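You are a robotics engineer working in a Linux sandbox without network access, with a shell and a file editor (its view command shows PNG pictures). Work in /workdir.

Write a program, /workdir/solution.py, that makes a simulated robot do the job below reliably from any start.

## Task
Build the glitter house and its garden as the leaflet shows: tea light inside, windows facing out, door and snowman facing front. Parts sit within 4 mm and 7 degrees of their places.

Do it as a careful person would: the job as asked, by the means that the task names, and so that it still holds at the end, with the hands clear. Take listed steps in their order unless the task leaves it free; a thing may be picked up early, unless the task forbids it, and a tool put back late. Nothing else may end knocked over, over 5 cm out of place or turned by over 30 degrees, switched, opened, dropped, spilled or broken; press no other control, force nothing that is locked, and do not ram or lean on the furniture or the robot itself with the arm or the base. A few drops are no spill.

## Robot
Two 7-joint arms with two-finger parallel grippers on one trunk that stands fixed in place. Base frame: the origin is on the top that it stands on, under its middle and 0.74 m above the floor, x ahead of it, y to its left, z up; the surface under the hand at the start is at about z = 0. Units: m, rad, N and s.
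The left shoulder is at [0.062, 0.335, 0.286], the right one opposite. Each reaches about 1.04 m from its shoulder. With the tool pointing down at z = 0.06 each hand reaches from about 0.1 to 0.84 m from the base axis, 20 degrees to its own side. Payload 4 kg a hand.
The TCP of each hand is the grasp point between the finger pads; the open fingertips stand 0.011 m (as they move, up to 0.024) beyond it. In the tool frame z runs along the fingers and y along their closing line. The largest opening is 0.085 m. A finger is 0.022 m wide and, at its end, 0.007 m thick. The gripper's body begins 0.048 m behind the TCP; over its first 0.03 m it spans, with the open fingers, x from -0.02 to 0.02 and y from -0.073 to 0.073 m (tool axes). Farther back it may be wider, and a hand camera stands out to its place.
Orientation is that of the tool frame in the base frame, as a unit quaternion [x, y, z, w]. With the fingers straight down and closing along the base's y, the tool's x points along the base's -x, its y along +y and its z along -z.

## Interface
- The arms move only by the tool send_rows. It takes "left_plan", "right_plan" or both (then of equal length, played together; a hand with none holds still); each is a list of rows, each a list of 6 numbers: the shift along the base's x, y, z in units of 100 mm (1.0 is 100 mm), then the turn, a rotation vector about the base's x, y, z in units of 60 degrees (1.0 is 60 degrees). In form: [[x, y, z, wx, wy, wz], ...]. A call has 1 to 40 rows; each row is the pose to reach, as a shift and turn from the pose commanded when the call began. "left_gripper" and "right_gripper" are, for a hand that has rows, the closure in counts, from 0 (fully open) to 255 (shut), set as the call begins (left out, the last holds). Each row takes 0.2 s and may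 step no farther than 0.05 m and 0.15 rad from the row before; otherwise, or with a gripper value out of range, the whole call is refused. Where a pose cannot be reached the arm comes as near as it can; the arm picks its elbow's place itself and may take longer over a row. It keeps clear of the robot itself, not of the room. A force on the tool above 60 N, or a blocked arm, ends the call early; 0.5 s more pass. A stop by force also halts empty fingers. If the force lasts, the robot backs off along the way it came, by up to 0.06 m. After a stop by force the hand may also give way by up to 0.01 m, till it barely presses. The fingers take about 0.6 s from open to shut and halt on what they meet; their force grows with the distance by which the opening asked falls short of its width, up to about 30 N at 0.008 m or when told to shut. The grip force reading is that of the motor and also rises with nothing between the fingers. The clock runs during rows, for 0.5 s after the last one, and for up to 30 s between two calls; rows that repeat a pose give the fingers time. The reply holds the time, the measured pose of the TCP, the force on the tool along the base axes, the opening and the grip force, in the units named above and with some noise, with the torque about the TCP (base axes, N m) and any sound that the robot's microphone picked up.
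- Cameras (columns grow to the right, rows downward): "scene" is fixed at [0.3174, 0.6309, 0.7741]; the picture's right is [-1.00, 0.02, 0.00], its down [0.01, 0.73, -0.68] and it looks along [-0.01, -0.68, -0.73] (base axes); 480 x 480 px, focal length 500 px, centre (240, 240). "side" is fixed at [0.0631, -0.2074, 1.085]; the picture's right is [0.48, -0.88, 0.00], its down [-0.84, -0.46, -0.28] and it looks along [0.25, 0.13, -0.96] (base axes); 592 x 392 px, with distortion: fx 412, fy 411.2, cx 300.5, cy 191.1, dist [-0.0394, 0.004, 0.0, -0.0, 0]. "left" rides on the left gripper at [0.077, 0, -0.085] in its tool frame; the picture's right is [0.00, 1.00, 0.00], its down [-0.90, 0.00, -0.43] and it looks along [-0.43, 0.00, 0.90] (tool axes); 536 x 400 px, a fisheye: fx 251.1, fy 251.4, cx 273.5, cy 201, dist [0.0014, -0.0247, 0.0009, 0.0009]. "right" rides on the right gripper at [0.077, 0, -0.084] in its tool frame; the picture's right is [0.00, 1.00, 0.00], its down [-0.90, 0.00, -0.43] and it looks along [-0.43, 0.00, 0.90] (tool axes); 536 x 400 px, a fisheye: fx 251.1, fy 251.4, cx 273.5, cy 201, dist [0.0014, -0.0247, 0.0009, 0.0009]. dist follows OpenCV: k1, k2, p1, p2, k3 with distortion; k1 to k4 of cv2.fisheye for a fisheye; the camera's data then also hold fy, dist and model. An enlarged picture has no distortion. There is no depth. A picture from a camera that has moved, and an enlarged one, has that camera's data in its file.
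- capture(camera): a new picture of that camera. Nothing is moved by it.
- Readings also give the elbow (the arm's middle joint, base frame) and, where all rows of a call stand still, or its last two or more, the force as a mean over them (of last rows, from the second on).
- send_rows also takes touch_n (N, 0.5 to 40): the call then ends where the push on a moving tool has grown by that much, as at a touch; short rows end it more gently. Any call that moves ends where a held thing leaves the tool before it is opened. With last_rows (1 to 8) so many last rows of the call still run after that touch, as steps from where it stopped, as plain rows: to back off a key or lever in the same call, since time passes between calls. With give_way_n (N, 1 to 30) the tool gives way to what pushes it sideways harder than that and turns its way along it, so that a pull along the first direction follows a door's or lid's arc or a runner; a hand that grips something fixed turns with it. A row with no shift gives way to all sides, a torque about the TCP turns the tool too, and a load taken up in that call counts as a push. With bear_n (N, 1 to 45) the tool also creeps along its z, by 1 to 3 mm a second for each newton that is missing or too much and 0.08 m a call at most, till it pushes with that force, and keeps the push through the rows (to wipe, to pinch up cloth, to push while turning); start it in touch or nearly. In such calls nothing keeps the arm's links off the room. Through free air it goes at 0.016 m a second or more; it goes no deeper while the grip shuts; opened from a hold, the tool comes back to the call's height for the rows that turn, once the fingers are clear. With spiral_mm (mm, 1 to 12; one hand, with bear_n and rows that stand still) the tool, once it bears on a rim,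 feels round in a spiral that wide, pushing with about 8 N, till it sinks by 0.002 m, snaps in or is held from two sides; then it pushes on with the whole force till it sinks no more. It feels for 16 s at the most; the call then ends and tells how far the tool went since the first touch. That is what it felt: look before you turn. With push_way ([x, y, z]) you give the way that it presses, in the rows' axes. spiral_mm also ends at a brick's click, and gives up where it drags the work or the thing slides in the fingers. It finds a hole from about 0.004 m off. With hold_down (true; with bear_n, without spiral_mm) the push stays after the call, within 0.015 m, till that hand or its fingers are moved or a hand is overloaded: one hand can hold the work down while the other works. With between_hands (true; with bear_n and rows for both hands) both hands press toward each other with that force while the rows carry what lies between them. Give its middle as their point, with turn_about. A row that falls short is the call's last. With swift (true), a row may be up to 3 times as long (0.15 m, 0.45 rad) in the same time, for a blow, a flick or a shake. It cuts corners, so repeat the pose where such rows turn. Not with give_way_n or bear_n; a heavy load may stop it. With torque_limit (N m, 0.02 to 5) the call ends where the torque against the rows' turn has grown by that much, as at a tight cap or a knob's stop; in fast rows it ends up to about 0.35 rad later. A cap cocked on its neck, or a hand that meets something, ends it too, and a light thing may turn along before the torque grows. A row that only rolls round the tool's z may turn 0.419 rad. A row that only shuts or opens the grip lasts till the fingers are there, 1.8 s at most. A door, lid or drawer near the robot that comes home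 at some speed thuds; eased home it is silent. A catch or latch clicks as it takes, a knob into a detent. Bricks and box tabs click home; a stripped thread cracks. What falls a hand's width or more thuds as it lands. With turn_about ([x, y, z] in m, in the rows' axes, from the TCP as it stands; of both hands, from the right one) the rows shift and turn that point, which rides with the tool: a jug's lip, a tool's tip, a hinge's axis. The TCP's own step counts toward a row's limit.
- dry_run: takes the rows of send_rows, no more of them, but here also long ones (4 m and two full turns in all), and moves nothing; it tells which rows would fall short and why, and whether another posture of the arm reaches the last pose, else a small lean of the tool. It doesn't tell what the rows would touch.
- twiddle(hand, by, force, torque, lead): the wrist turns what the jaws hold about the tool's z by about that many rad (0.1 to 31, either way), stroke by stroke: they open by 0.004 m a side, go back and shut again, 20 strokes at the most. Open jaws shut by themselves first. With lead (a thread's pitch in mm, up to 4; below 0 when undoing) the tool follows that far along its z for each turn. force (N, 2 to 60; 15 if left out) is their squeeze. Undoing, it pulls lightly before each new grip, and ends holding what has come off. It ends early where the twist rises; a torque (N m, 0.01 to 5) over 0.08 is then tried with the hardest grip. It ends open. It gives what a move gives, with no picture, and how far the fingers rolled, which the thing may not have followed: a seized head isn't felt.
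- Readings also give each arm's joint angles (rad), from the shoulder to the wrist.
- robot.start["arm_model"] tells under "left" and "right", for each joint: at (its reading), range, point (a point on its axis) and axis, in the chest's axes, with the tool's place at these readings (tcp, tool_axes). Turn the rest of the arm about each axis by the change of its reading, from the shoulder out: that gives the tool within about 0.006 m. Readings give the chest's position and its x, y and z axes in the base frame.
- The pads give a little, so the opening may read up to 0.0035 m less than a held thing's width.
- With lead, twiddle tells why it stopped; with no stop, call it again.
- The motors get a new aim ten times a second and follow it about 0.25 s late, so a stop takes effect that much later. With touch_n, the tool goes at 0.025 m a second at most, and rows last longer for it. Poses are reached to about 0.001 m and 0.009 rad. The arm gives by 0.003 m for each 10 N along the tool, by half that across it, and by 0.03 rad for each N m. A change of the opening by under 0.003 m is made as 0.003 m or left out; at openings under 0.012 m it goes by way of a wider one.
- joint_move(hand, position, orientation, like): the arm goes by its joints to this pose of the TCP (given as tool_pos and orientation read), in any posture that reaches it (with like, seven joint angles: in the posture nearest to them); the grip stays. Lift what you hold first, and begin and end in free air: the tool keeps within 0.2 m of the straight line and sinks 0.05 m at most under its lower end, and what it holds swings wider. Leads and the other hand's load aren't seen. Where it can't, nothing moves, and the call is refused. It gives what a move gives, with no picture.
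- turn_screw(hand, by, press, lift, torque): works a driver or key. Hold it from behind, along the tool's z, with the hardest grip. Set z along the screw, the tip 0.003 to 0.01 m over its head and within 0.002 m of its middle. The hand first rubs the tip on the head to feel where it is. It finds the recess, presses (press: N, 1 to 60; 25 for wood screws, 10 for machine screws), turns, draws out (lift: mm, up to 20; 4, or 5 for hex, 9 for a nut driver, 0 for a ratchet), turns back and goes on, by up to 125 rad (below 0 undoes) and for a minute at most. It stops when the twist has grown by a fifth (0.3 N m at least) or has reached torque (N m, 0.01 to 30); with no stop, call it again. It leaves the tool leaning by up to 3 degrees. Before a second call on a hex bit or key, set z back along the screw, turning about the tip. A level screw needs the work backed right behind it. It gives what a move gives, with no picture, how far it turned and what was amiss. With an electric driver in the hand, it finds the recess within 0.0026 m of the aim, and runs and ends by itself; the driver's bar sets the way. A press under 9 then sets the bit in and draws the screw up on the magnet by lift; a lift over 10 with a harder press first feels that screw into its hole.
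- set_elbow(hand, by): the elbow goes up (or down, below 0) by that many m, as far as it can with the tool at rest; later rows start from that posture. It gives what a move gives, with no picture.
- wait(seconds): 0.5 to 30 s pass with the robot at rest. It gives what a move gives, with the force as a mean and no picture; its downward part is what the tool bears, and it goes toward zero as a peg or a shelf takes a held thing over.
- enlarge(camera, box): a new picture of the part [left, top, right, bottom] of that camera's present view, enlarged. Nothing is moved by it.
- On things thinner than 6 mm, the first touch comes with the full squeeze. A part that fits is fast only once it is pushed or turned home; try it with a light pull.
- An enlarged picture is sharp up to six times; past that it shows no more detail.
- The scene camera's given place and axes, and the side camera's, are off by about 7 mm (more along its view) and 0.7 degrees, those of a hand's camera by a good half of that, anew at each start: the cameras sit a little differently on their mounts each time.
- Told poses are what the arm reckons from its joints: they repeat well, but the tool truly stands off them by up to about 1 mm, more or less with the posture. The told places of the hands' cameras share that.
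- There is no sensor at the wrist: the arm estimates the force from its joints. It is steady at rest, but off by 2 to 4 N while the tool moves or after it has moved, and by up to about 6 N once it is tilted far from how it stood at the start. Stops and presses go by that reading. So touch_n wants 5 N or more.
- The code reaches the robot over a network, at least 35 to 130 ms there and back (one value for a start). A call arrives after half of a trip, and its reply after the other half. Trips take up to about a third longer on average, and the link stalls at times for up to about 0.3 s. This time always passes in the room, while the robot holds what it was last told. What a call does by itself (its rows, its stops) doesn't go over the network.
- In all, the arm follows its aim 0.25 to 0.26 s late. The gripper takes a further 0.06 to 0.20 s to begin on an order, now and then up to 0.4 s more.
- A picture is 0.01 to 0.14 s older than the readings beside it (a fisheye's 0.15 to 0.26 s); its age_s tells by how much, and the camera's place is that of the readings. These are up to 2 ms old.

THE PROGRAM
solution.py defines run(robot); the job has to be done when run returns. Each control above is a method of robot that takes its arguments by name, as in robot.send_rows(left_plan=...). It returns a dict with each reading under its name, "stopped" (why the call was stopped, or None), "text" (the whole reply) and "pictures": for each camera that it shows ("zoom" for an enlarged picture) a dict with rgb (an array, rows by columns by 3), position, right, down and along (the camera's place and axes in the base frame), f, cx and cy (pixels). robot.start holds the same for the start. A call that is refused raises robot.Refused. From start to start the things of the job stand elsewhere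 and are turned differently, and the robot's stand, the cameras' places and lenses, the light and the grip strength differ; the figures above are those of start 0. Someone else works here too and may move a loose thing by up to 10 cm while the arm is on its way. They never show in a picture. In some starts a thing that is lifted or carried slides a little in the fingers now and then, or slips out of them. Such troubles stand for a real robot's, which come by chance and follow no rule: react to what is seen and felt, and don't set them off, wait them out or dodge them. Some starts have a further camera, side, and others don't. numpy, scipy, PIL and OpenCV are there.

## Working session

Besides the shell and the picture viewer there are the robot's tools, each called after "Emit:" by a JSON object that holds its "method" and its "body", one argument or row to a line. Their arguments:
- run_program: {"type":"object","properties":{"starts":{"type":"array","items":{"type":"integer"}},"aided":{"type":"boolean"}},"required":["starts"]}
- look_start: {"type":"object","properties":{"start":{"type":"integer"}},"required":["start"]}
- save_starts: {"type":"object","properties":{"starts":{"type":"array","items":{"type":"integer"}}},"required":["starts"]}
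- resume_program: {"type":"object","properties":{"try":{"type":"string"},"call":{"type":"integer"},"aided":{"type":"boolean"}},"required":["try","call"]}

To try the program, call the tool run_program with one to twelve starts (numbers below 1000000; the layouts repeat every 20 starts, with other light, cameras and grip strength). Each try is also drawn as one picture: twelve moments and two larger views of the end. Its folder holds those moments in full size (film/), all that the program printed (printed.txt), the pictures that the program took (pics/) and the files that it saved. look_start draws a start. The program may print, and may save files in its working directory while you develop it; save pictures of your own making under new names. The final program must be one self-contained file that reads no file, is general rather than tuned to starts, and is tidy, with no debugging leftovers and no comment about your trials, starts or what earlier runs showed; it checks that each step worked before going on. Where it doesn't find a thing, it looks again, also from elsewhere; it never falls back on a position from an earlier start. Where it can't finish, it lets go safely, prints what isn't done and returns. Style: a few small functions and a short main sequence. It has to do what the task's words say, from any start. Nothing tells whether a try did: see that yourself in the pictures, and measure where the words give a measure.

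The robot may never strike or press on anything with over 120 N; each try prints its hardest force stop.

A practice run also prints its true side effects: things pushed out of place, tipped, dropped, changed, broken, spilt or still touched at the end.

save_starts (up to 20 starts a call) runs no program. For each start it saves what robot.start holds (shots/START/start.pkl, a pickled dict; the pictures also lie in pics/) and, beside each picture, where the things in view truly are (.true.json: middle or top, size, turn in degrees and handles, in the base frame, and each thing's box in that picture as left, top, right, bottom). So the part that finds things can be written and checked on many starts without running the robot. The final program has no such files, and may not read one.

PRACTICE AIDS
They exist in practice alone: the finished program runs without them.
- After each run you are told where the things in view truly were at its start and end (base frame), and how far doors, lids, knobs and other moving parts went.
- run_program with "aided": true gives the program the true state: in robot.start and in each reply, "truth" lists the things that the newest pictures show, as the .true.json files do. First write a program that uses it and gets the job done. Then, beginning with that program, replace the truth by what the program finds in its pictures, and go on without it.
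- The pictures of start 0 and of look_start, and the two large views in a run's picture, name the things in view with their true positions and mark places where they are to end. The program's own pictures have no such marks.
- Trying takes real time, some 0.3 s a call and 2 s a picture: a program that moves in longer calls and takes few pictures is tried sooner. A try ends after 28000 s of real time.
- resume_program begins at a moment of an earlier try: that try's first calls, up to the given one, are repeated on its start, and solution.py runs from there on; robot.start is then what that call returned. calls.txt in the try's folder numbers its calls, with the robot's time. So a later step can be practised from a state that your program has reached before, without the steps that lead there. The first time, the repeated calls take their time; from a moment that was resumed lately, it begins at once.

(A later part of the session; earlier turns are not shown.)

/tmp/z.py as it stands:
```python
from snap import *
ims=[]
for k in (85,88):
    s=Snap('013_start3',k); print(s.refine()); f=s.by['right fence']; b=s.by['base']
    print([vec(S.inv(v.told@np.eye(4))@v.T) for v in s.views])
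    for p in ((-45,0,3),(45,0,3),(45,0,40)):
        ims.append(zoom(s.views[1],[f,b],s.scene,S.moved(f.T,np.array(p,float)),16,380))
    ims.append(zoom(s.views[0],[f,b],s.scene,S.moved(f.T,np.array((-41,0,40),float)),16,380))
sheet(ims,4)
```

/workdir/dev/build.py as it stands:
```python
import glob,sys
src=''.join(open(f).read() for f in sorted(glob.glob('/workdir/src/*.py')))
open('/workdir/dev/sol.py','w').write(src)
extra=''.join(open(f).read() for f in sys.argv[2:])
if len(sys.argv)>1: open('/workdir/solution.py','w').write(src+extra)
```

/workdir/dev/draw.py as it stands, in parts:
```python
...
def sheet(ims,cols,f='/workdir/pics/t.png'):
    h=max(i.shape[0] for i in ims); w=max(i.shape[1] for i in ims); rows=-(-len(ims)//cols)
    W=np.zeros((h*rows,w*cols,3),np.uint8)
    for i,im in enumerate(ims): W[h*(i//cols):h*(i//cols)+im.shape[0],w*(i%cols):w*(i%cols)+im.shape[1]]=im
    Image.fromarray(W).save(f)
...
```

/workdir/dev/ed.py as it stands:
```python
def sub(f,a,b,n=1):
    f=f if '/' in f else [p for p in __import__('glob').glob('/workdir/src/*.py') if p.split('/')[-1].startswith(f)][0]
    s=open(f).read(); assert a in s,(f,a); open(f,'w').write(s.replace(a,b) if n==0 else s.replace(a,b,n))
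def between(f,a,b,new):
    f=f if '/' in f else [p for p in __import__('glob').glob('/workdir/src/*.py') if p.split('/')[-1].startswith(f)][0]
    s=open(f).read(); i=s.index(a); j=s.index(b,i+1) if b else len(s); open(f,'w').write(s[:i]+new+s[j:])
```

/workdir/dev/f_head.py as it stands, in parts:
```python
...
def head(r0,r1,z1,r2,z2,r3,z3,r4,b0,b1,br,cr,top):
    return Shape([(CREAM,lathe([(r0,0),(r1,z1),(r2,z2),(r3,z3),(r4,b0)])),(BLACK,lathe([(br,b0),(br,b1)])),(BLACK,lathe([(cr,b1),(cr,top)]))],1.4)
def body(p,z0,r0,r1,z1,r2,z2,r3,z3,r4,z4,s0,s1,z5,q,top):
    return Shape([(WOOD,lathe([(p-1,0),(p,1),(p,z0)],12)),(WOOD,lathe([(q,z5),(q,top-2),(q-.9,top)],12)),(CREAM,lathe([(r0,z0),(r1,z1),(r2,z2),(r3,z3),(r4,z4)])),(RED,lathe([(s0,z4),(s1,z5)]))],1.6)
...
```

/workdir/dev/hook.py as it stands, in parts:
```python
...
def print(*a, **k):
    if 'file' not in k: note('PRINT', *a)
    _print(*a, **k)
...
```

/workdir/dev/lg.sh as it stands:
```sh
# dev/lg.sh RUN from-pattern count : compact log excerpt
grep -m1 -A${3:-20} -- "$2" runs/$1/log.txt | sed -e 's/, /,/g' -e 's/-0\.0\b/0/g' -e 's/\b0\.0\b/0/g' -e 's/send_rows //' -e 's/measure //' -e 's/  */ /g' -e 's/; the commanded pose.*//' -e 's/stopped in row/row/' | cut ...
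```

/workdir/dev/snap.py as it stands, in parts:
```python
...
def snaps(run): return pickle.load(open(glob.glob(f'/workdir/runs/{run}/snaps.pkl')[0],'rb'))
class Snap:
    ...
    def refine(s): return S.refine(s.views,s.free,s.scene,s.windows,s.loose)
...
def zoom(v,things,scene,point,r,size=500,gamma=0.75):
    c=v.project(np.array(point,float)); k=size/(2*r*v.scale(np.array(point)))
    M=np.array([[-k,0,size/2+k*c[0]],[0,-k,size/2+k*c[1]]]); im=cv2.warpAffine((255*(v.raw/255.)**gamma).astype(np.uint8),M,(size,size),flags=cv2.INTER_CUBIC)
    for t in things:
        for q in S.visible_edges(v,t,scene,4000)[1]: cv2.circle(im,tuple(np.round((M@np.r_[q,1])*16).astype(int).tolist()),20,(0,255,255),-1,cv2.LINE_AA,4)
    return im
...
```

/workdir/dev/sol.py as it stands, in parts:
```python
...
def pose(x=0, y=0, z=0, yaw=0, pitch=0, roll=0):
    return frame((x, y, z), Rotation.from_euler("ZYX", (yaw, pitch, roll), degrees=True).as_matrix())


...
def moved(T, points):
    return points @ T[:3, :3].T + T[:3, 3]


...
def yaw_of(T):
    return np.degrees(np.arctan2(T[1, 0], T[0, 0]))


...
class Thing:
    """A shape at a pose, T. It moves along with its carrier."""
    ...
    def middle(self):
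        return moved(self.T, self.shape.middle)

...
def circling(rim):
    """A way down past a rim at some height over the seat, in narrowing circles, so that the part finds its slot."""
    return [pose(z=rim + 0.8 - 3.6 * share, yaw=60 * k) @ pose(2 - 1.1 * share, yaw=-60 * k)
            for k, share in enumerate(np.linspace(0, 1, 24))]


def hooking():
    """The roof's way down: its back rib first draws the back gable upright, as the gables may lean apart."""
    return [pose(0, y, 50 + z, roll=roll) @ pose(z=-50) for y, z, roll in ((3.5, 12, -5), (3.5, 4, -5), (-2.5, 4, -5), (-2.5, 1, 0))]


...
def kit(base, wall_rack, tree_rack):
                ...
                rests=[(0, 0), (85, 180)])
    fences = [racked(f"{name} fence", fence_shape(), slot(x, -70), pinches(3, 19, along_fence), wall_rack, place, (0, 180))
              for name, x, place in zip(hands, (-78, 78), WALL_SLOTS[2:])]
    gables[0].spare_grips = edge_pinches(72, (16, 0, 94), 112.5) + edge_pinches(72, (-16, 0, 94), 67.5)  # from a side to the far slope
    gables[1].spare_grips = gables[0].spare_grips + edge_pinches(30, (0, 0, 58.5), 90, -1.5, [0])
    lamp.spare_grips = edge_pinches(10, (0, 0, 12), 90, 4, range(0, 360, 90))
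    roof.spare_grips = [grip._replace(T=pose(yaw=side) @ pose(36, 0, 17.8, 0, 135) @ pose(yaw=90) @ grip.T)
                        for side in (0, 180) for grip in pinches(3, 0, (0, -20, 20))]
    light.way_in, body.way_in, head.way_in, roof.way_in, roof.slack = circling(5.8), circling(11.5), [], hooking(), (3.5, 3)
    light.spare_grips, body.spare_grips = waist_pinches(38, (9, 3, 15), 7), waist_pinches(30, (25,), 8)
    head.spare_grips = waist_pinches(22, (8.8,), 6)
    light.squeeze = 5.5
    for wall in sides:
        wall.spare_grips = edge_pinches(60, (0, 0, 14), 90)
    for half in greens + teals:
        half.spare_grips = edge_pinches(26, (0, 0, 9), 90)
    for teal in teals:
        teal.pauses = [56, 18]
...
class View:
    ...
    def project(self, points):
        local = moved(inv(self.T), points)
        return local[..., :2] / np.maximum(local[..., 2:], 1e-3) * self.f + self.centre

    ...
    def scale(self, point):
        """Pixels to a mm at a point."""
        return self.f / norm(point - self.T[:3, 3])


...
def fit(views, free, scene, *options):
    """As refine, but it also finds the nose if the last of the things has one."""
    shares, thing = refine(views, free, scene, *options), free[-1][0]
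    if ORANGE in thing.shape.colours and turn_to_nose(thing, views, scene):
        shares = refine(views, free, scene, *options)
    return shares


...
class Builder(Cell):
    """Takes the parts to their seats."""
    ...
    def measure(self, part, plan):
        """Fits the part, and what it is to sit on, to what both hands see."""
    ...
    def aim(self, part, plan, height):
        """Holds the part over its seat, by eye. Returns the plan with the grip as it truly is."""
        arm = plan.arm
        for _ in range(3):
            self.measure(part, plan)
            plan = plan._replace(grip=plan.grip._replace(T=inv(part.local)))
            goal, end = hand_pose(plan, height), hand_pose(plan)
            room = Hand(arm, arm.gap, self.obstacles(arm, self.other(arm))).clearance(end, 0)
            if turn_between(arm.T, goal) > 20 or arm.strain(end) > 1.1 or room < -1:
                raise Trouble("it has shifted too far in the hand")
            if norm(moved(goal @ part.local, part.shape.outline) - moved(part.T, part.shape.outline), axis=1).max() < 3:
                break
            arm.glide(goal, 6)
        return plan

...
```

```bash
cd /workdir; sed -n 1,300p src/c_vision.py
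```

```text
# ---------------------------------------------------------------- seeing

# For each colour: log(R/G) and log(B/G) under white light, their spreads, and the range of its brightness against the base's.
COLOURS = np.float32([
    (0.04, -0.05, 0.09, 0.12, 0.36, 9),     # white
    (0.09, -0.10, 0.14, 0.14, 0.30, 9),     # cream
    (0.19, -0.16, 0.23, 0.14, 0.20, 9),     # beige
    (1.10, -0.08, 0.47, 0.22, 0.05, 9),     # red
    (0.58, -0.25, 0.19, 0.18, 0.05, 0.6),   # brick
    (-0.27, -0.58, 0.36, 0.25, 0.03, 9),    # green
    (-0.42, -0.18, 0.32, 0.16, 0.03, 9),    # teal
    (0.05, -0.04, 0.14, 0.17, 0.01, 0.42),  # black
    (0.27, -0.70, 0.16, 0.25, 0.30, 9),     # amber
    (0.67, -0.77, 0.17, 0.38, 0.03, 9),     # orange
    (0.37, -0.53, 0.18, 0.19, 0.05, 0.50),  # brown
    (0.24, -0.36, 0.12, 0.16, 0.15, 9),     # wood
    (0.34, -0.40, 0.12, 0.17, 0.05, 9),     # rack
    (0.01, 0.00, 0.12, 0.13, 0.01, 0.60),   # slot
    (0.07, -0.06, 0.16, 0.20, 0.01, 9),     # robot
    (0.19, -0.30, 0.10, 0.15, 0.05, 9),     # unknown, mostly the table
])
NEAR, FAR = (5, 3, 2, 1.5, 1, 0.8), (15, 10, 6, 3, 1.5, 1, 0.8)  # how far edges are looked for, round by round
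SKEW = 25.0  # how far the boards, the leaflet and the tray may be turned from facing the robot


def likeness(rgb, colour, leeway=1.0):
    """How well white-balanced pixels fit a colour, from 0 to 1."""
    u, v, u_spread, v_spread, darkest, brightest = np.moveaxis(COLOURS[colour], -1, 0)
    r, g, b = np.moveaxis(np.log(rgb + 0.03), -1, 0)
    light = np.log(rgb @ np.float32([1, 1, 1]) / 3 + 1e-3)
    beyond = np.maximum(0, np.maximum(np.log(darkest) - light, light - np.log(brightest)))
    off = ((r - g - u) / u_spread) ** 2 + ((b - g - v) / v_spread) ** 2
    return np.exp(-0.5 * (off ** 2 + (beyond / 0.15) ** 2) / leeway ** 4)


class View:
    """An enlarged picture, the pose of its camera (T), which rides on a hand (local), and the robot's parts that may show in it."""

    def __init__(self, picture, arm, robot_parts=()):
        self.told, self.mount = arm.T, inv(arm.T) @ camera_pose(picture)
        self.local, self.arm, self.robot_parts = arm.T @ arm.correction, arm, list(robot_parts)
        self.raw, self.f, self.centre = picture["rgb"], picture["f"], np.array([picture["cx"], picture["cy"]])
        self.size = np.array(self.raw.shape[1::-1])

    T = property(lambda self: self.local @ self.mount)

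    def rgb(self, blur):
        return cv2.GaussianBlur(self.raw.astype(np.float32), (0, 0), blur) / np.float32(self.arm.white)

    def project(self, points):
        local = moved(inv(self.T), points)
        return local[..., :2] / np.maximum(local[..., 2:], 1e-3) * self.f + self.centre

    def rays(self, pixels):
        return unit(np.column_stack([(pixels - self.centre) / self.f, np.ones(len(pixels))]) @ self.T[:3, :3].T)

    def shows(self, pixels, border=0):
        return ((pixels >= border) & (pixels <= self.size - 1 - border)).all(-1)

    def scale(self, point):
        """Pixels to a mm at a point."""
        return self.f / norm(point - self.T[:3, 3])


def camera_pose(picture):
    axes = Rotation.from_matrix(np.column_stack([picture[k] for k in ("right", "down", "along")]))
    return frame(np.array(picture["position"]) * 1000, axes.as_matrix())


def visible_edges(view, thing, scene, most):
    """Rows of the thing's edges that should show in the view, their pixels and normals there, and the colours on both sides."""
    eye, rows = view.T[:3, 3], thing.shape.edges
    to_eye = moved(inv(thing.T), eye) - rows[:, :3]
    first, second = (np.sum(rows[:, k:k + 3] * to_eye, axis=1) > 0 for k in (6, 9))
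    rows = rows[(first != second) | (first & (np.sum(rows[:, 6:9] * rows[:, 9:], axis=1) < 0.7))]
    rows = rows[view.shows(view.project(moved(thing.T, rows[:, :3])), 6)]
    rows = rows[np.random.default_rng(0).permutation(len(rows))[:most]]
    points = moved(thing.T, rows[:, :3])
    pixels = view.project(points)
    normals = unit(view.project(moved(thing.T, rows[:, :3] + 0.1 * rows[:, 3:6])) - pixels)[:, ::-1] * (1, -1)
    rays = view.rays(np.vstack([pixels, pixels - 1.5 * normals, pixels + 1.5 * normals]))
    reach, colour, facing = (np.split(a, 3) for a in cast(eye, rays, [*scene, *view.robot_parts]))
    distance = norm(points - eye, axis=1)
    apart = np.abs(np.minimum(reach[1], 1e4) - np.minimum(reach[2], 1e4)) > 8
    keep = (reach[0] > distance - 0.8) & ((colour[1] != colour[2]) | (np.sum(facing[1] * facing[2], axis=1) < 0.7) | apart)
    for side in (1, 2):
        keep &= (colour[side] != ROBOT) | (reach[side] > distance + 5)
    return rows[keep], pixels[keep], normals[keep], colour[1][keep], colour[2][keep]


def match_edges(view, thing, scene, window, most=800):
    """Looks up to window mm across each visible edge for the step in the picture that fits its colours."""
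    rows, pixels, normals, before, after = visible_edges(view, thing, scene, most)
    points = rows[:, :3]
    if not len(points):
        return points, pixels, normals, np.zeros(0)
    span = max(2.0, window * view.scale(thing.middle()))
    step = max(0.5, span / 24)
    side = int(np.ceil(max(2.5, 2 * step) / step))
    offsets = np.arange(-np.ceil(span / step) - side, np.ceil(span / step) + side + 1) * step
    grid = (pixels[:, None] + normals[:, None] * offsets[:, None]).astype(np.float32)
    profile = cv2.remap(view.rgb(max(0.9, step)), grid[..., 0], grid[..., 1], cv2.INTER_CUBIC, borderMode=cv2.BORDER_REPLICATE)
    profile = np.maximum(profile, 0)
    slope = norm(np.gradient(profile, axis=1), axis=2)
    a, b = profile[:, :-2 * side], profile[:, 2 * side:]
    contrast = norm(a - b, axis=2) / (norm(a + b, axis=2) / 2 + 0.1)
    fits = np.ones_like(contrast)
    for here, own, other in ((a, before, after), (b, after, before)):
        fits *= np.where((own >= ROBOT)[:, None], 1 - 0.6 * likeness(here, other[:, None]), 0.25 + 0.75 * likeness(here, own[:, None]))
    left, mid, right = slope[:, side - 1:-side - 1], slope[:, side:-side], slope[:, side + 1:1 - side]
    quality = contrast / (contrast + 0.12) * fits * ((mid >= left) & (mid > right))
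    best = (quality * np.exp(-0.5 * (offsets[side:-side] / span) ** 2)).argmax(1)
    k = np.arange(len(points)), best
    fine = (right[k] - left[k]) / np.maximum(2 * (2 * mid[k] - left[k] - right[k]), 1e-9)
    found = offsets[side + best] + np.clip(fine, -0.5, 0.5) * step
    return points, pixels + normals * found[:, None], normals, quality[k]


def refine(views, free, scene, windows=(5, 2.5, 1.2, 0.6), loose=()):
    """Moves things, and loose cameras, till the edges of the models lie on those of the pictures.

    free: pairs of a thing and how far it may be off along and about its own axes; loose: the same for groups of views.
    Returns for each thing the share of its edges that were found where the model has them.
    """
    groups = [([thing], spread) for thing, spread in free] + list(loose)
    starts = [[member.local for member in members] for members, _ in groups]
    spread = np.concatenate([s for _, s in groups]).astype(float)
    active, x = np.flatnonzero(spread), np.zeros(len(spread))
    scene = list(scene) + [thing for thing, _ in free if thing not in scene]

    def misfit(x):
        for k, (members, _) in enumerate(groups):
            change = nudge(x[6 * k:6 * k + 6])
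            for member, start in zip(members, starts[k]):
                member.local = start @ change
        return np.concatenate([np.sum((v.project(moved(t.T, p)) - m) * n, axis=1) for v, t, (p, m, n, _) in matches])

    for window in (*windows, windows[-1]):
        matches = [(v, t, match_edges(v, t, scene, window)) for v in views for t, _ in free]
        quality = np.concatenate([m[3] for _, _, m in matches])
        scale = np.concatenate([np.full(len(m[3]), v.scale(t.middle())) for v, t, m in matches])
        error = misfit(x)
        jacobian = np.column_stack([(misfit(x + 1e-3 * np.eye(len(x))[k]) - error) / 1e-3 for k in active])
        step = np.zeros(len(active))
        for share in (1, 0.5, 0.35, 0.25, 0.25):
            tolerance = np.maximum(0.5, share * window * scale)
            weight = quality / (1 + ((error + jacobian @ step) / tolerance) ** 2) ** 2 / (tolerance + 1.5) ** 2
            step = -np.linalg.solve(jacobian.T * weight @ jacobian + np.diag(spread[active] ** -2),
                                    jacobian.T @ (weight * error) + x[active] / spread[active] ** 2)
        x[active] += step
        error = misfit(x)
    found = (np.abs(error) < np.maximum(1.0, 0.45 * scale)) & (quality > 0.1)
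    owner = np.concatenate([np.full(len(m[3]), [t for t, _ in free].index(t)) for _, t, m in matches])
    return [found[owner == k].sum() / (np.sum(owner == k) + 8) for k in range(len(free))]


def in_sight(thing, eye, scene, most=400):
    """Points on the thing's faces, their colours, and how squarely each is seen from the eye (0 if it is hidden)."""
    shape = thing.shape
    chances = 1 / np.bincount(shape.colours)[shape.colours]
    chosen = np.random.default_rng(0).choice(len(chances), most, p=chances / chances.sum())
    points, normals = moved(thing.T, shape.faces[chosen, :3]), shape.faces[chosen, 3:] @ thing.T[:3, :3].T
    rays = unit(points - eye)
    free = cast(eye, rays, scene)[0] > norm(points - eye, axis=1) - 0.01
    return points, shape.colours[chosen], free * np.maximum(0, -np.sum(normals * rays, axis=1))


def colour_at(view, points, colours, within=0.0):
    """How well the picture shows these colours at these points, or within some mm of them."""
    pixels = view.project(points)
    around = pixels + np.array([(0, 0), (1, 0), (0, 1), (-1, 0), (0, -1)])[:, None] * within * view.scale(points[0])
    u, v = np.moveaxis(np.round(np.clip(around, 0, view.size - 1)).astype(int), -1, 0)
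    return likeness(view.rgb(0.7)[v, u], colours).max(0) * view.shows(pixels)


def colour_fit(thing, views, scene):
    """How well the worst of the thing's colours shows where it should."""
    found, seen = np.zeros((2, len(COLOURS)))
    for view in views:
        points, colours, weights = in_sight(thing, view.T[:3, 3], scene + view.robot_parts)
        np.add.at(found, colours, weights * colour_at(view, points, colours, 1.0))
        np.add.at(seen, colours, weights)
    return min(found[seen > 12] / seen[seen > 12], default=0)


def turn_to_nose(head, views, scene):
    """Turns the head about its axis to where its nose shows, or else is hidden. Tells whether that was a large turn."""
    turns = np.arange(-180, 180)
    points = moved(head.T @ pose(yaw=90), lathe([(r, NOSE_HEIGHT) for r in (11.5, 13, 14.5)], len(turns)))
    votes = np.zeros(len(points))
    for view in views:
        eye = view.T[:3, 3]
        reach, colour, _ = cast(eye, unit(points - eye), scene + view.robot_parts)
        votes += ((reach > norm(points - eye, axis=1)) | (colour == ORANGE)) * (colour_at(view, points, ORANGE) - 0.2)
    best = turns[np.argmax(gaussian_filter1d(votes.reshape(3, -1).sum(0), 6, mode="wrap") - np.abs(turns) / 1000)]
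    head.T = head.T @ pose(yaw=best)
    return abs(best) > 5


def fit(views, free, scene, *options):
    """As refine, but it also finds the nose if the last of the things has one."""
    shares, thing = refine(views, free, scene, *options), free[-1][0]
    if ORANGE in thing.shape.colours and turn_to_nose(thing, views, scene):
        shares = refine(views, free, scene, *options)
    return shares


def has_slid(part, freedom, start, share, views, scene):
    """Whether a held part fits far better after a slide or a swing between the pads; if so, it is moved there."""
    pads, fits = part.carrier.T @ pose(z=fingertip(part.carrier.width) - 11), [(max(0.6, share + 0.12), part.T, False)]
    for drop, swing in ((7, 0), (14, 0), (21, 0), (28, 0), (3, -9), (3, 9), (3, -18), (3, 18)):
        part.T = shifted(pads @ pose(pitch=swing) @ inv(pads) @ start, -drop * UP)
        fits.append((refine(views, [(part, freedom)], scene, (6, 4, 2, 1, 0.8))[0], part.T, True))
    _, part.T, slid = max(fits, key=lambda found: found[0])
    return slid


def track(views, free, scene, loose=()):
    """Follows things over a short way, or else a longer one. Returns one that does not show there, if there is one.

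    A thing needs to show less if what it sits in is well seen.
    """
    members, (last, freedom) = [thing for thing, _ in free] + views, free[-1]
    before, start, held = [member.local for member in members], last.T, isinstance(last.carrier, Arm)
    for windows in (NEAR, FAR):
        shares = fit(views, free, scene, windows, loose)
        if held and windows is NEAR and shares[-1] < 0.85 and has_slid(last, freedom, start, shares[-1], views, scene):
            shares = fit(views, free, scene, windows, loose)
        seen = {thing: share for (thing, _), share in zip(free, shares)}
        missed = next((t for t in seen if seen[t] < (0.2 if seen.get(t.carrier, 0) > 0.5 else 0.42) and not t.faint), None)
        if not missed:
            break
        for member, local in zip(members, before):
            member.local = local
    return missed


class Evidence:
    """Tells how much better a thing at some pose would explain the colours in the views than the rest of the scene does."""

    def __init__(self, thing, views, scene, ruled_out=()):
        self.middle, self.ruled_out = thing.shape.middle, ruled_out
        self.blocks = [t for t in scene + trunk() if t is not thing and t.name in ("leaflet", "tray", "trunk")]
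        members = [thing] + [t for t in scene if t.rides_on(thing)]
        self.others = [t for t in scene if t not in members]
        places = [np.eye(4) if t is thing else t.pose_on(thing) for t in members]
        rows = np.vstack([np.column_stack([moved(T, t.shape.faces[:, :3]), t.shape.faces[:, 3:] @ T[:3, :3].T, t.shape.colours,
                                           np.full(len(t.shape.faces), t.shape.spacing ** 2)]) for t, T in zip(members, places)])
        often = np.sqrt(np.bincount(rows[:, 6].astype(int), rows[:, 7]))[rows[:, 6].astype(int)] / rows[:, 7]
        often[rows[:, 6] == RACK] *= 3
        rows = rows[np.random.default_rng(0).choice(len(rows), 1000, p=1 / often / np.sum(1 / often))]
        self.points, self.normals = rows[:, :3].astype(np.float32), rows[:, 3:6].astype(np.float32)
        self.size = norm(self.points, axis=1).max()
        self.palette, self.colours = np.unique(rows[:, 6].astype(int), return_inverse=True)
        self.maps = [(view, *self.study(view)) for view in views]

    def study(self, view):
        width, height = view.size // 4
        pixels = np.mgrid[:height, :width][::-1].reshape(2, -1).T * 4 + 1.5
        reach, colour, _ = cast(view.T[:3, 3], view.rays(pixels), self.others + view.robot_parts)
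        colour = cv2.resize(colour.reshape(height, width).astype(np.uint8), view.size.tolist(), interpolation=cv2.INTER_NEAREST)
        rgb = view.rgb(0.7)
        table = rgb[(colour == UNKNOWN) & (likeness(rgb, UNKNOWN) > 0.02)][::10] + 0.03
        if len(table) > 3000:
            rgb *= np.exp([COLOURS[UNKNOWN, 0], 0, COLOURS[UNKNOWN, 1]]) / np.median(table / table[:, 1:2], axis=0)
        known = np.maximum(*(likeness(rgb, spread(colour, np.ones((5, 5)))) for spread in (cv2.erode, cv2.dilate)))
        own = np.array([likeness(rgb, c) for c in self.palette])
        return reach.reshape(height, width), self.gain(rgb, own - np.maximum(known, 0.5 * (1 - own)))

    def gain(self, rgb, plain):
        return plain

    def hints(self, rng):
        """Places about where the views show the thing's colours, and the rest of the scene does not account for them."""
        places = [np.zeros((0, 2))]
        for view, reach, gain in self.maps:
            for colour in gain:
                v, u = rng.permutation(np.argwhere(colour > 0.5))[:300].T
                rays, eye = view.rays(np.column_stack([u, v])), view.T[:3, 3]
                behind = np.minimum(reach[v // 4, u // 4], eye[2] / np.maximum(-rays[:, 2], 0.01))
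                distance = behind - rng.uniform(0, self.size, len(u))
                places.append(eye[:2] + rays[:, :2] * distance[:, None] + rng.normal(size=(len(u), 2)) * self.size / 5)
        return np.vstack(places)

    def weigh(self, poses, count=1000):
        """For each pose: the evidence summed over the views, and the most that it could be."""
        R, origin = poses[:, :3, :3].astype(np.float32), poses[:, None, :3, 3].astype(np.float32)
        points, normals = self.points[:count] @ R.transpose(0, 2, 1) + origin, self.normals[:count] @ R.transpose(0, 2, 1)
        total, most = np.zeros((2, len(poses)))
        for view, reach, gain in self.maps:
            near = np.flatnonzero(view.shows(view.project(poses[:, :3, 3]), -self.size * view.scale(poses[:, :3, 3].mean(0)) - 40))
            pixels = view.project(points[near])
            n, m = np.nonzero(view.shows(pixels, 1))
            (u, v), n = (pixels[n, m].T + 0.5).astype(int), near[n]
            to_eye = view.T[:3, 3] - points[n, m]
            distance = norm(to_eye, axis=1)
            area = np.maximum(0, np.sum(normals[n, m] * to_eye, axis=1) / distance) * (distance < reach[v // 4, u // 4] + 2) / count
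            total += np.bincount(n, area * gain[self.colours[m], v, u], len(poses))
            most += np.bincount(n, area, len(poses))
```

```bash
cd /workdir; bash dev/lg.sh 037_start173 " 550 " 9 250; cat dev/snap.py; cat dev/z.py | head -20; cat /tmp/fb.txt | grep -c flat;  grep -B2 "NO PLAN\|Error\|STUCK\|TROUBLE" /tmp/fb.txt | head -20
```

```text
 550 992.6 left gap 14.7 31.0 F [0.9,-0.8,2.5] z 93.5 
 552 992.6 #102 base 0.93 | snowman body 0.79 | snowman head 0.75 d[0.5,-0.2,0.1,0,0.1,0] seat[-0.2,-0.4,0.9,0.5,0.3,0.2]
 552 992.6 lower 14->-0.3
 556 998.6 #103 base 0.93 | snowman body 0.80 | snowman head 0.89 d[1.0,0.2,-0.3,-1.1,-0.1,0] seat[0.7,-0.1,0.3,-0.4,0.1,-1.8]
 556 998.6 place snowman head
 556 998.6 install snowman head DONE
 561 1010.9 joint_move left gap 26.4 0 F [0.7,-0.3,0.4] z 330.1 
 562 1010.9 choose left fence right on base lean 15/15 grip [-36.0,0,32.0]
 566 1020.8 #104 check wall rack 0.93 | left fence 0.89 d[-0.1,-0.6,-0.1,0,0,0.5] 
 569 1025.5 right gap 2.9 25.7 F [-1.1,-0.8,1.3] z 51.4 
from draw import *
import pickle,glob,functools
class R: start=pickle.load(open('/workdir/shots/0/start.pkl','rb'))
CELL=S.Cell(R)
SHAPES={t.name:t.shape for t in [CELL.base,*CELL.racks,*CELL.parts,CELL.table]}
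SHAPES.update({'leaflet':S.leaflet_shape(),'tray':S.Shape([(S.UNKNOWN,S.box((-141,141),(-123,123),(0,70)))],10),'room wall':S.Shape([(S.CREAM,S.box((0,50),(-900,900),(0,700)))])})
@functools.lru_cache(20)
def snaps(run): return pickle.load(open(glob.glob(f'/workdir/runs/{run}/snaps.pkl')[0],'rb'))
class Snap:
    def __init__(s,run,k):
        d=s.d=snaps(run)[k]; s.label=d['label']; s.views=[]; arms={h:S.Arm(R,h) for h in('left','right')}
        for q in d['views']:
            for a,(T,g,e) in zip(arms.values(),q['state']): a.T,a.gap,a.elbow=T,g,e
            v=S.View.__new__(S.View); v.raw=cv2.imdecode(q['jpg'],1); v.f,v.centre=q['f'],q['centre']
            if 'axes' in q: v.told=arms[q['side']].T; v.mount=S.inv(v.told)@q['told']@S.frame((0,0,0),q['axes']); v.local=q['T']@S.frame((0,0,0),q['axes'])@S.inv(v.mount)
            else: v.told,v.mount,v.local=q['told'],q['mount'],q['local']
            v.size=np.array(v.raw.shape[1::-1])
            v.arm=arms[q['side']]; v.arm.white=q['white']; v.robot_parts=[p for a in arms.values() for p in a.parts()]+S.trunk(); v.state=q['state']; s.views.append(v)
        s.arms=arms; s.by={n:S.Thing(n,SHAPES[n],T) for n,T,c in d['things']}
        for p in CELL.parts:
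            if p.name in s.by: s.by[p.name].rests,s.by[p.name].freedom,s.by[p.name].round=p.rests,p.freedom,p.round
        for n,T,c in d['things']:
            if c in s.by: s.by[n].put(T,s.by[c])
        s.scene=list(s.by.values()); s.free=[(s.by[n],sp) for n,sp in d['free']]; s.loose=[([s.views[i] for i in g],sp) for g,sp in d['loose']]; s.windows=d['windows']
    def refine(s): return S.refine(s.views,s.free,s.scene,s.windows,s.loose)
    def show(s,size=760,things=None,crop=None,plain=False): return [overlay(v,[] if plain else things or [t for t,_ in s.free],s.scene,size,crop=crop) for v in s.views]
def zoom(v,things,scene,point,r,size=500,gamma=0.75):
    c=v.project(np.array(point,float)); k=size/(2*r*v.scale(np.array(point)))
    M=np.array([[-k,0,size/2+k*c[0]],[0,-k,size/2+k*c[1]]]); im=cv2.warpAffine((255*(v.raw/255.)**gamma).astype(np.uint8),M,(size,size),flags=cv2.INTER_CUBIC)
    for t in things:
        for q in S.visible_edges(v,t,scene,4000)[1]: cv2.circle(im,tuple(np.round((M@np.r_[q,1])*16).astype(int).tolist()),20,(0,255,255),-1,cv2.LINE_AA,4)
    return im
if __name__=='__main__':
    ims=[]
    for a in sys.argv[2:]:
        run,k=(sys.argv[1],a) if ':' not in a else a.split(':')
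        s=Snap(run,int(k)); print(s.label,np.round(s.refine(),2)); ims+=s.show(760 if len(sys.argv)<4 else 500)
    sheet(ims,2 if len(ims)<3 else 4 if len(ims)>6 or len(ims)==4 else 3)
from snap import *
import glob,time
fs=sorted(glob.glob('/workdir/runs/015_start39/pics/*_zoom.png'),key=lambda f:int(f.split('/')[-1].split('_')[0]))
s=Snap('015_start39',141); P=[load(f) for f in fs]
k=int(np.argmin([S.norm(np.array(p['position'])*1000-(s.views[0].told@s.views[0].mount)[:3,3]) for p in P])); print(fs[k])
views=[]
for p in P[k-2:k]:
    arm=s.views[0].arm; arm.correction=S.inv(s.views[0].told)@s.views[0].local; arm.T=S.camera_pose(p)@S.inv(arm.mount); views.append(S.View(p,arm,S.trunk()))
b=s.by['snowman body']; b.rests=[p for p in CELL.parts if p.name==b.name][0].rests
S.refine(views,[(s.by['base'],np.zeros(6))],s.scene,(8,4,2,1),[([v],(3,3,3,1,1,1)) for v in views])
ev=S.Evidence(b,views,s.scene); R=S.search(b,ev,(100,-50),(380,230)); b.T=R[0]; print([(S.moved(T,b.shape.middle).round().tolist(),round(float(q),2)) for T,q in zip(R[:8],ev.score(R))],ev.agreement(b.T))
R=S.search(b,ev,(229,98),(239,108)); print('true',ev.score(R[:1]),ev.agreement(R[0]),S.angle(R[0][:3,2],S.UP))
sheet([overlay(v,[b],s.scene,700) for v in views],2)
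60
```

```bash
cd /workdir/dev; cat > _t.py <<'EOF'
from snap import *
ims=[]
for k in (96,97,101,103):
    s=Snap('037_start173',k); s.refine(); h=s.by['snowman head']
    for v in s.views:
        im=zoom(v,[],s.scene,S.moved(h.T,np.array([0,-6,10.])),20,300); 
        c=v.project(S.moved(h.T,np.array([0,-6,10.]))); kk=300/(40*v.scale(S.moved(h.T,np.array([0,-6,10.]))))
        for r in (11.5,14.5,17.3):
            q=150-(v.project(S.moved(h.T,np.array([0,-r,S.NOSE_HEIGHT])))-c)*kk; cv2.circle(im,tuple(int(x) for x in q),2,(0,255,255),-1)
        ims.append(im); e=S.moved(S.inv(h.T),v.T[:3,3]); print(k,v.arm.side,'az',round(np.degrees(np.arctan2(e[0],-e[1]))),'el',round(np.degrees(np.arcsin(e[2]/S.norm(e)))),'px/mm',round(v.scale(h.middle()),1))
sheet(ims,4)
EOF
python3 _t.py
```

```text
96 left az -159 el 86 px/mm 5.0
96 right az 97 el 21 px/mm 4.9
97 left az -159 el 86 px/mm 5.7
97 right az 96 el 28 px/mm 6.0
101 left az -81 el 85 px/mm 5.7
101 right az 96 el 29 px/mm 6.0
103 left az -63 el 87 px/mm 6.1
103 right az 98 el 29 px/mm 5.9
```

View /workdir/pics/t.png

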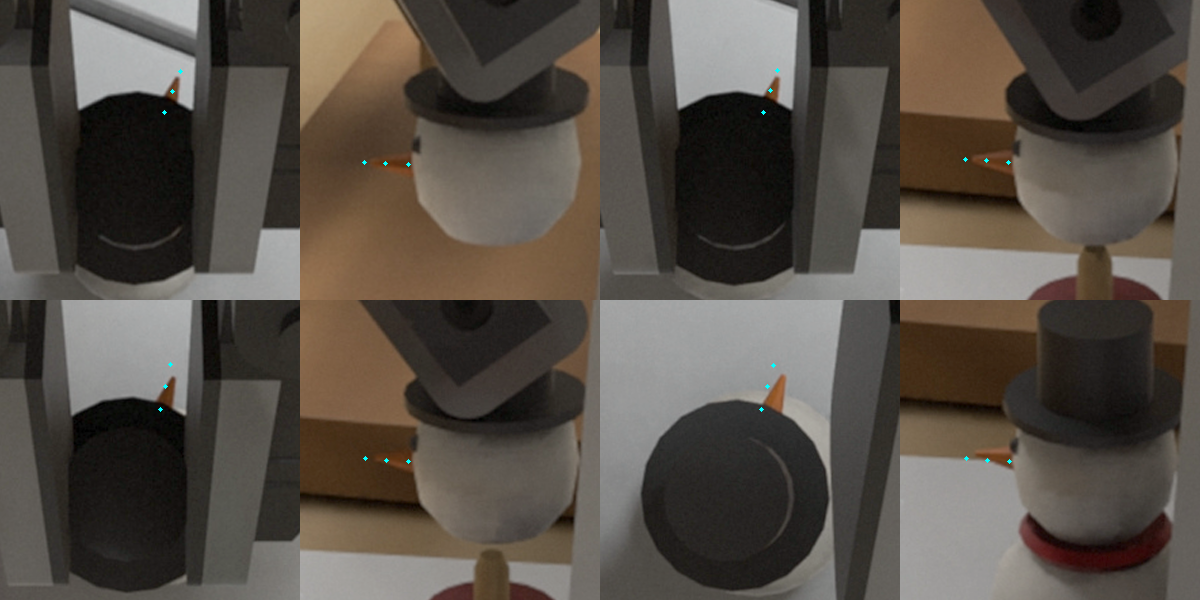

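```bash
cd /workdir/dev; cat > t_nose.py <<'EOF'
from snap import *
import copy
END={'037_start164':0,'037_start165':1,'037_start166':0,'037_start167':0,'037_start168':1,'037_start169':-1,'037_start170':1,'037_start171':0,'037_start172':0,'037_start173':-7,'037_start182':-1,'037_start194':-1}
def fine(h,views,scene,sp=(0,0,0,0,0,10),w=(2,1,0.6)):
    nose=S.Thing('nose',copy.copy(h.shape),h.T); nose.shape.edges=h.shape.edges[(h.shape.edges[:,1]<-11.2)&(h.shape.edges[:,2]<12)]
    sh=S.refine(views,[(nose,sp)],[t for t in scene if t is not h],w)[0]
    return nose.T,sh
wrap=lambda a:(a+180)%360-180
for run in END:
    L=snaps(run); ks=[k for k,d in enumerate(L) if d['free'][-1][0]=='snowman head' and d['label'] in('measure','inspect')]
    out=[]
    for k in ks[-4:]:
        s=Snap(run,k); h=s.by['snowman head']; S.fit(s.views,s.free,s.scene,s.windows,s.loose)
        rel=lambda T:wrap(S.yaw_of(S.inv(s.by['base'].T)@T))
        T,sh=fine(h,s.views,s.scene)
        out.append(f"{s.label[0]} {rel(h.T):5.1f}>{rel(T):5.1f} ({sh:.1f})")
    print(run[9:],f'{END[run]:3d} |',' | '.join(out),flush=True)
EOF
python3 t_nose.py
```

```text
164   0 | m   0.0>  0.6 (0.7) | m   0.9>  1.4 (0.7) | m   0.3> -0.1 (0.7) | m   0.1> -0.0 (0.7)
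165   1 | m  -0.5> -0.5 (0.0) | m   0.1>  0.6 (0.7) | m   1.1>  0.5 (0.7) | m   1.1>  0.8 (0.7)
166   0 | m   0.8>  1.1 (0.6) | m   0.2>  0.9 (0.7) | m   0.2>  1.0 (0.6) | m   0.2>  0.3 (0.7)
167   0 | m   0.8>  1.0 (0.7) | m   0.2>  1.9 (0.7) | m  -0.5>  0.2 (0.7) | m  -0.5>  1.6 (0.6)
168   1 | m   0.7>  0.6 (0.7) | m  -0.2> -0.7 (0.7) | m   0.4>  0.7 (0.7) | m   0.2>  0.2 (0.7)
169  -1 | m   0.8>  0.3 (0.7) | m  -0.2> -0.3 (0.7) | m  -0.3> -0.4 (0.7) | m  -0.4> -1.0 (0.7)
170   1 | m   0.1>  1.8 (0.7) | m  -0.0>  1.4 (0.7) | m   0.1>  2.3 (0.7) | m   1.1>  2.1 (0.7)
171   0 | m   1.1>  1.2 (0.7) | m   0.1>  0.4 (0.7) | m  -0.3> -0.2 (0.7) | m   0.7>  0.0 (0.7)
172   0 | m   0.3>  1.7 (0.6) | m  -0.2>  0.9 (0.7) | m  -0.1>  1.1 (0.5) | m   1.0>  0.2 (0.7)
173  -7 | m  -0.2> -1.2 (0.5) | m  -0.2> -3.1 (0.6) | m  -1.8> -2.4 (0.5) | m  -6.7> -7.6 (0.6)
182  -1 | m   1.0>  0.6 (0.7) | m   1.1>  0.1 (0.7) | m  -0.9> -0.8 (0.7) | m  -1.0> -1.4 (0.7)
194  -1 | m   0.1>  1.1 (0.7) | m   0.9>  1.0 (0.7) | m   0.0>  0.8 (0.7) | m  -0.0> -0.3 (0.7)
```

```bash
cd /workdir/dev; cat > _e.py <<'EOF'
from ed import *
sub('b','''    light.way_in, body.way_in, head.way_in, roof.way_in, roof.slack = circling(5.8), circling(11.5), [], hooking(), (3.5, 3)
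''','''    light.way_in, body.way_in, head.way_in, roof.way_in = circling(5.8), circling(11.5), [], hooking()
    head.slack, roof.slack = (3.5, 5), (3.5, 3)
''')
sub('h','''            self.measure(part, plan)
            plan = plan._replace(grip=plan.grip._replace(T=inv(part.local)))
''','''            self.measure(part, plan)
            spin = yaw_of(plan.grip.T @ part.local) * (part.rolls and plan.support is self.table)
            plan = plan._replace(grip=plan.grip._replace(T=inv(part.local)), seat=plan.seat @ pose(yaw=spin))
''')
EOF
python3 _e.py; cat > hook_head.py <<'EOF'


# ---- development hook: sets the head askew at first, to test that it is set again
_lower = Builder.lower
ASKEW = [1]
def lower(self, part, plan, height, way):
    if part.name == 'snowman head' and plan.support is part.support and ASKEW:
        _lower(self, part, plan._replace(seat=plan.seat @ pose(yaw=8)), height, way); ASKEW.pop()
    else: _lower(self, part, plan, height, way)
Builder.lower = lower
EOF
python3 build.py x hook.py hook_head.py; sed -n 300,447p ../src/c_vision.py
```

```text
            most += np.bincount(n, area, len(poses))
        return total, most + 0.03

    def score(self, poses, count=1000):
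        total, most = self.weigh(poses, count)
        middles = poses[:, :3, :3] @ self.middle + poses[:, :3, 3]
        barred = [*(norm(middles - place, axis=1) < 25 for place in self.ruled_out),
                  *(t.shape.solids[0].distance(moved(inv(t.T), middles)) < 8 for t in self.blocks)]
        return total / np.sqrt(most + 0.3) - np.any(barred, axis=0)

    def agreement(self, T):
        return np.divide(*self.weigh(T[None]))[0]


class KeenEvidence(Evidence):
    """For a thing that has strayed: also weighs its edges against those that the rest of the scene does not account for."""

    def __init__(self, thing, views, scene, ruled_out=()):
        super().__init__(thing, views, scene, ruled_out)
        turns, blank = Rotation.random(150, random_state=0).as_matrix(), copy.copy(views[0])
        blank.robot_parts = []
        copies = [Thing("", thing.shape, blank.T @ frame(350 * UP, R) @ frame(-self.middle)) for R in turns]
        self.sides = -turns[:, 2]
        self.outlines = np.float32([np.resize(visible_edges(blank, one, [one], 600)[0], (100, 12))[:, :6] for one in copies])
        self.edge_maps = [self.study_edges(view) for view in views]

    def gain(self, rgb, plain):
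        """Lets only a clearly wrong colour count against the thing, as it may lie in another light."""
        return np.maximum(plain, [likeness(rgb, colour, 1.5) - 1 for colour in self.palette])

    def study_edges(self, view):
        """For each second pixel: how far the scene is, and for three tolerances and eight directions how near an unknown edge is."""
        rgb = np.log(view.rgb(1.2)[::2, ::2] + 0.05)
        pixels = np.mgrid[:len(rgb), :rgb.shape[1]][::-1].reshape(2, -1).T * 2
        reach, colour, normal = cast(view.T[:3, 3], view.rays(pixels), self.others + view.robot_parts)
        model = np.column_stack([colour, normal, np.minimum(reach, 2000) / 20]).reshape(*rgb.shape[:2], -1)
        known = (cv2.morphologyEx(model, cv2.MORPH_GRADIENT, np.ones((3, 3))).max(2) > 0.6) | (model[..., 0] == ROBOT)
        du, dv = cv2.Sobel(rgb, -1, 1, 0), cv2.Sobel(rgb, -1, 0, 1)
        edges = (cv2.Canny(np.int16(500 * du), np.int16(500 * dv), 60, 110, L2gradient=True) > 0) & ~known
        across = np.angle(np.sum((du + 1j * dv) ** 2, axis=2))
        gaps = [cv2.distanceTransform(np.uint8(~edges | (np.cos(across - k * np.pi / 4) < 0.7)), cv2.DIST_L2, 3) for k in range(8)]
        nears = [(np.exp(-(gap / tolerance) ** 2), tolerance) for tolerance in (6, 3, 1.5) for gap in gaps]
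        gains = np.float16([near - cv2.GaussianBlur(near, (0, 0), 2.5 * tolerance) - 0.15 for near, tolerance in nears])
        return view, reach.reshape(known.shape), np.where(known, np.maximum(gains, 0), gains).reshape(3, 8, *known.shape)

    def score(self, poses, count=1000):
        R, origin = poses[:, :3, :3].transpose(0, 2, 1), poses[:, None, :3, 3]
        total, most = np.zeros((2, len(poses)))
        for view, reach, gains in self.edge_maps:
            side = np.argmax((np.sum(R * (view.T[:3, 3] - origin), axis=2) - self.middle) @ self.sides.T, axis=1)
            rows = self.outlines[side, :count // 3 + 10]
            points = rows[..., :3] @ R + origin
            pixels = view.project(points)
            n, m = np.nonzero(view.shows(pixels, 2))
            along = view.project(points + rows[..., 3:] @ R)[n, m] - pixels[n, m]
            way = np.round(np.arctan2(along[:, 0], -along[:, 1]) * 8 / np.pi).astype(int) % 8
            u, v = (pixels[n, m].T + 1).astype(int) // 2
            free = (norm(points[n, m] - view.T[:3, 3], axis=1) < reach[v, u] + 6) / rows.shape[1]
            total += np.bincount(n, free * gains[(count > 80) + (count > 250), way, v, u], len(poses))
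            most += np.bincount(n, free, len(poses))
        return super().score(poses, count) + 1.5 * total / np.sqrt(most + 0.6)


def set_down(shape, rotations, places, scene):
    """Poses that put the shape's middle over the places, resting on the table or on a board."""
    poses = np.tile(np.eye(4), (len(places), 1, 1))
    poses[:, :3, :3], poses[:, :2, 3] = rotations, places - (rotations @ shape.middle)[:, :2]
    points = shape.outline @ rotations.transpose(0, 2, 1) + poses[:, None, :3, 3]
    floor = np.zeros(points.shape[:2])
    for board in (t for t in scene if t.name in BOARDS):
        size = board.shape.solids[0].corners.max(0)
        floor[(np.abs(moved(inv(board.T), points)[..., :2]) < size[:2] - 3).all(-1)] = size[2]
    poses[:, 2, 3] = (floor - points[..., 2]).max(1)
    return poses


def varied_best(poses, scores, shape, count):
    """Indices of the best poses, with no more than a few of them alike in place and attitude."""
    order = np.argsort(-scores)
    cells = np.round(np.column_stack([(poses[:, :2, :3] @ shape.middle + poses[:, :2, 3]) / 60, poses[:, 2, 2] * 1.4]))
    taken = Counter()
    ranks = [taken.update([cell]) or taken[cell] for cell in map(tuple, cells[order])]
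    return order[np.argsort(np.array(ranks) > 3 + count / 15, kind="stable")[:count]]


def search(thing, evidence, low, high):
    """The poses that fit the evidence best, with the thing's middle between the corners low and high."""
    rng, shape, standing = np.random.default_rng(0), thing.shape, thing.rests is None
    below, thorough = [] if standing else evidence.others, isinstance(evidence, KeenEvidence)

    def attitudes(n):
        yaws, spins = rng.uniform(-1, 1, (2, n))
        tilts, rolls = np.zeros((2, n)) if standing else np.array(thing.rests)[rng.integers(len(thing.rests), size=n)].T
        leaning = rng.random(n) < 0.25 * (not standing)
        tilts, rolls = np.where(leaning, rng.uniform(-130, 130, n), tilts), np.where(leaning & (spins > 0), 360, rolls)
        turns = np.column_stack([yaws * (SKEW if standing else 180) - 90, tilts, spins * rolls])
        return Rotation.from_euler("ZXZ", turns, True).as_matrix()

    def first_guesses():
        places = rng.uniform(low, high, (int(np.clip(np.prod(np.subtract(high, low)), 4000, 24000)), 2))
        if len(hints) and not standing:
            places[len(places) // 3:] = rng.choice(hints, len(places) - len(places) // 3)
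        guesses = set_down(shape, attitudes(len(places)), places, below)
        return guesses, evidence.score(guesses, 30 + 30 * standing)

    hints = evidence.hints(rng)
    hints = hints[((hints > low) & (hints < high)).all(1)]
    poses, scores = map(np.concatenate, zip(*(first_guesses() for _ in range(1 + 7 * thorough))))
    lifts = np.zeros(len(poses))  # it may rest on something else than a board, or have sunk into a slot
    for parents, children, step, count in ((300, 12, 1, 60), (100, 25, 0.7, 100), (50, 30, 0.5, 150), (24, 30, 0.35, 200),
                                           (16, 30, 0.2, 300), (12, 30, 0.12, 400), (12, 30, 0.06, 400)):
        chosen = np.repeat(varied_best(poses, scores, shape, parents * (1 + 5 * thorough)), children)
        poses, vary = poses[chosen], (np.arange(len(chosen)) % children > 0)[:, None] * step
        turns = rng.normal(size=(len(poses), 3)) * vary * ((0, 0, 9) if standing else (8, 8, 25))
        rotations = Rotation.from_rotvec(turns, degrees=True).as_matrix() @ poses[:, :3, :3]
        anew = (rng.random(len(poses)) < vary[:, 0] - 0.4) | standing & (rotations[:, 1, 0] > -np.cos(np.radians(SKEW)))
        rotations[anew] = attitudes(anew.sum())
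        places = (poses[:, :2, :3] @ shape.middle + poses[:, :2, 3]) + rng.normal(size=(len(poses), 2)) * vary * (4 + shape.radius / 8)
        poses = set_down(shape, rotations, np.clip(places, low, high), below)
        lifts = lifts[chosen] + rng.normal(size=len(poses)) * vary[:, 0] * 6 * (thorough and not standing)
        poses[:, 2, 3] += lifts
        scores = evidence.score(poses, count * (1 + standing)) - np.abs(lifts) / 300
        best = scores.reshape(-1, children).argmax(1) + np.arange(0, len(poses), children)
        poses, scores, lifts = poses[best], scores[best], lifts[best]
    poses = np.array([*poses, *(T for T in thing.slots() if np.array_equal(np.clip(T[:2, 3], low, high), T[:2, 3]))])
    return poses[np.argsort(-evidence.score(poses))]


def distinct(poses, shape):
    """The poses that differ from all before them."""
    marks = poses[:, :3, :3] @ (shape.middle + 10 * UP) + poses[:, :3, 3]
    return [T for k, T in enumerate(poses) if not k or norm(marks[:k] - marks[k], axis=1).min() > 3]


def balance_white(arm, views, base=None):
    """Takes a camera's white from the base's top or, while that is unknown, from the coolest of its bright pixels."""
    pixels, samples = np.mgrid[:530:6, :530:6].reshape(2, -1).T, []
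    for view in views:
        shown = pixels
        if base:
            _, colour, normal = cast(view.T[:3, 3], view.rays(pixels), [base, *view.robot_parts])
            shown = pixels[(colour == WHITE) & (normal[:, 2] > 0.9)]
        samples.append(view.raw[shown[:, 1], shown[:, 0]].astype(float))
    samples = np.vstack(samples)
    if not base:
        samples = samples[samples.min(1) >= np.percentile(samples.min(1), 90)]
        samples = samples[samples[:, 2] / samples[:, 0] >= np.median(samples[:, 2] / samples[:, 0])]
    arm.white = np.median(samples, axis=0)
```

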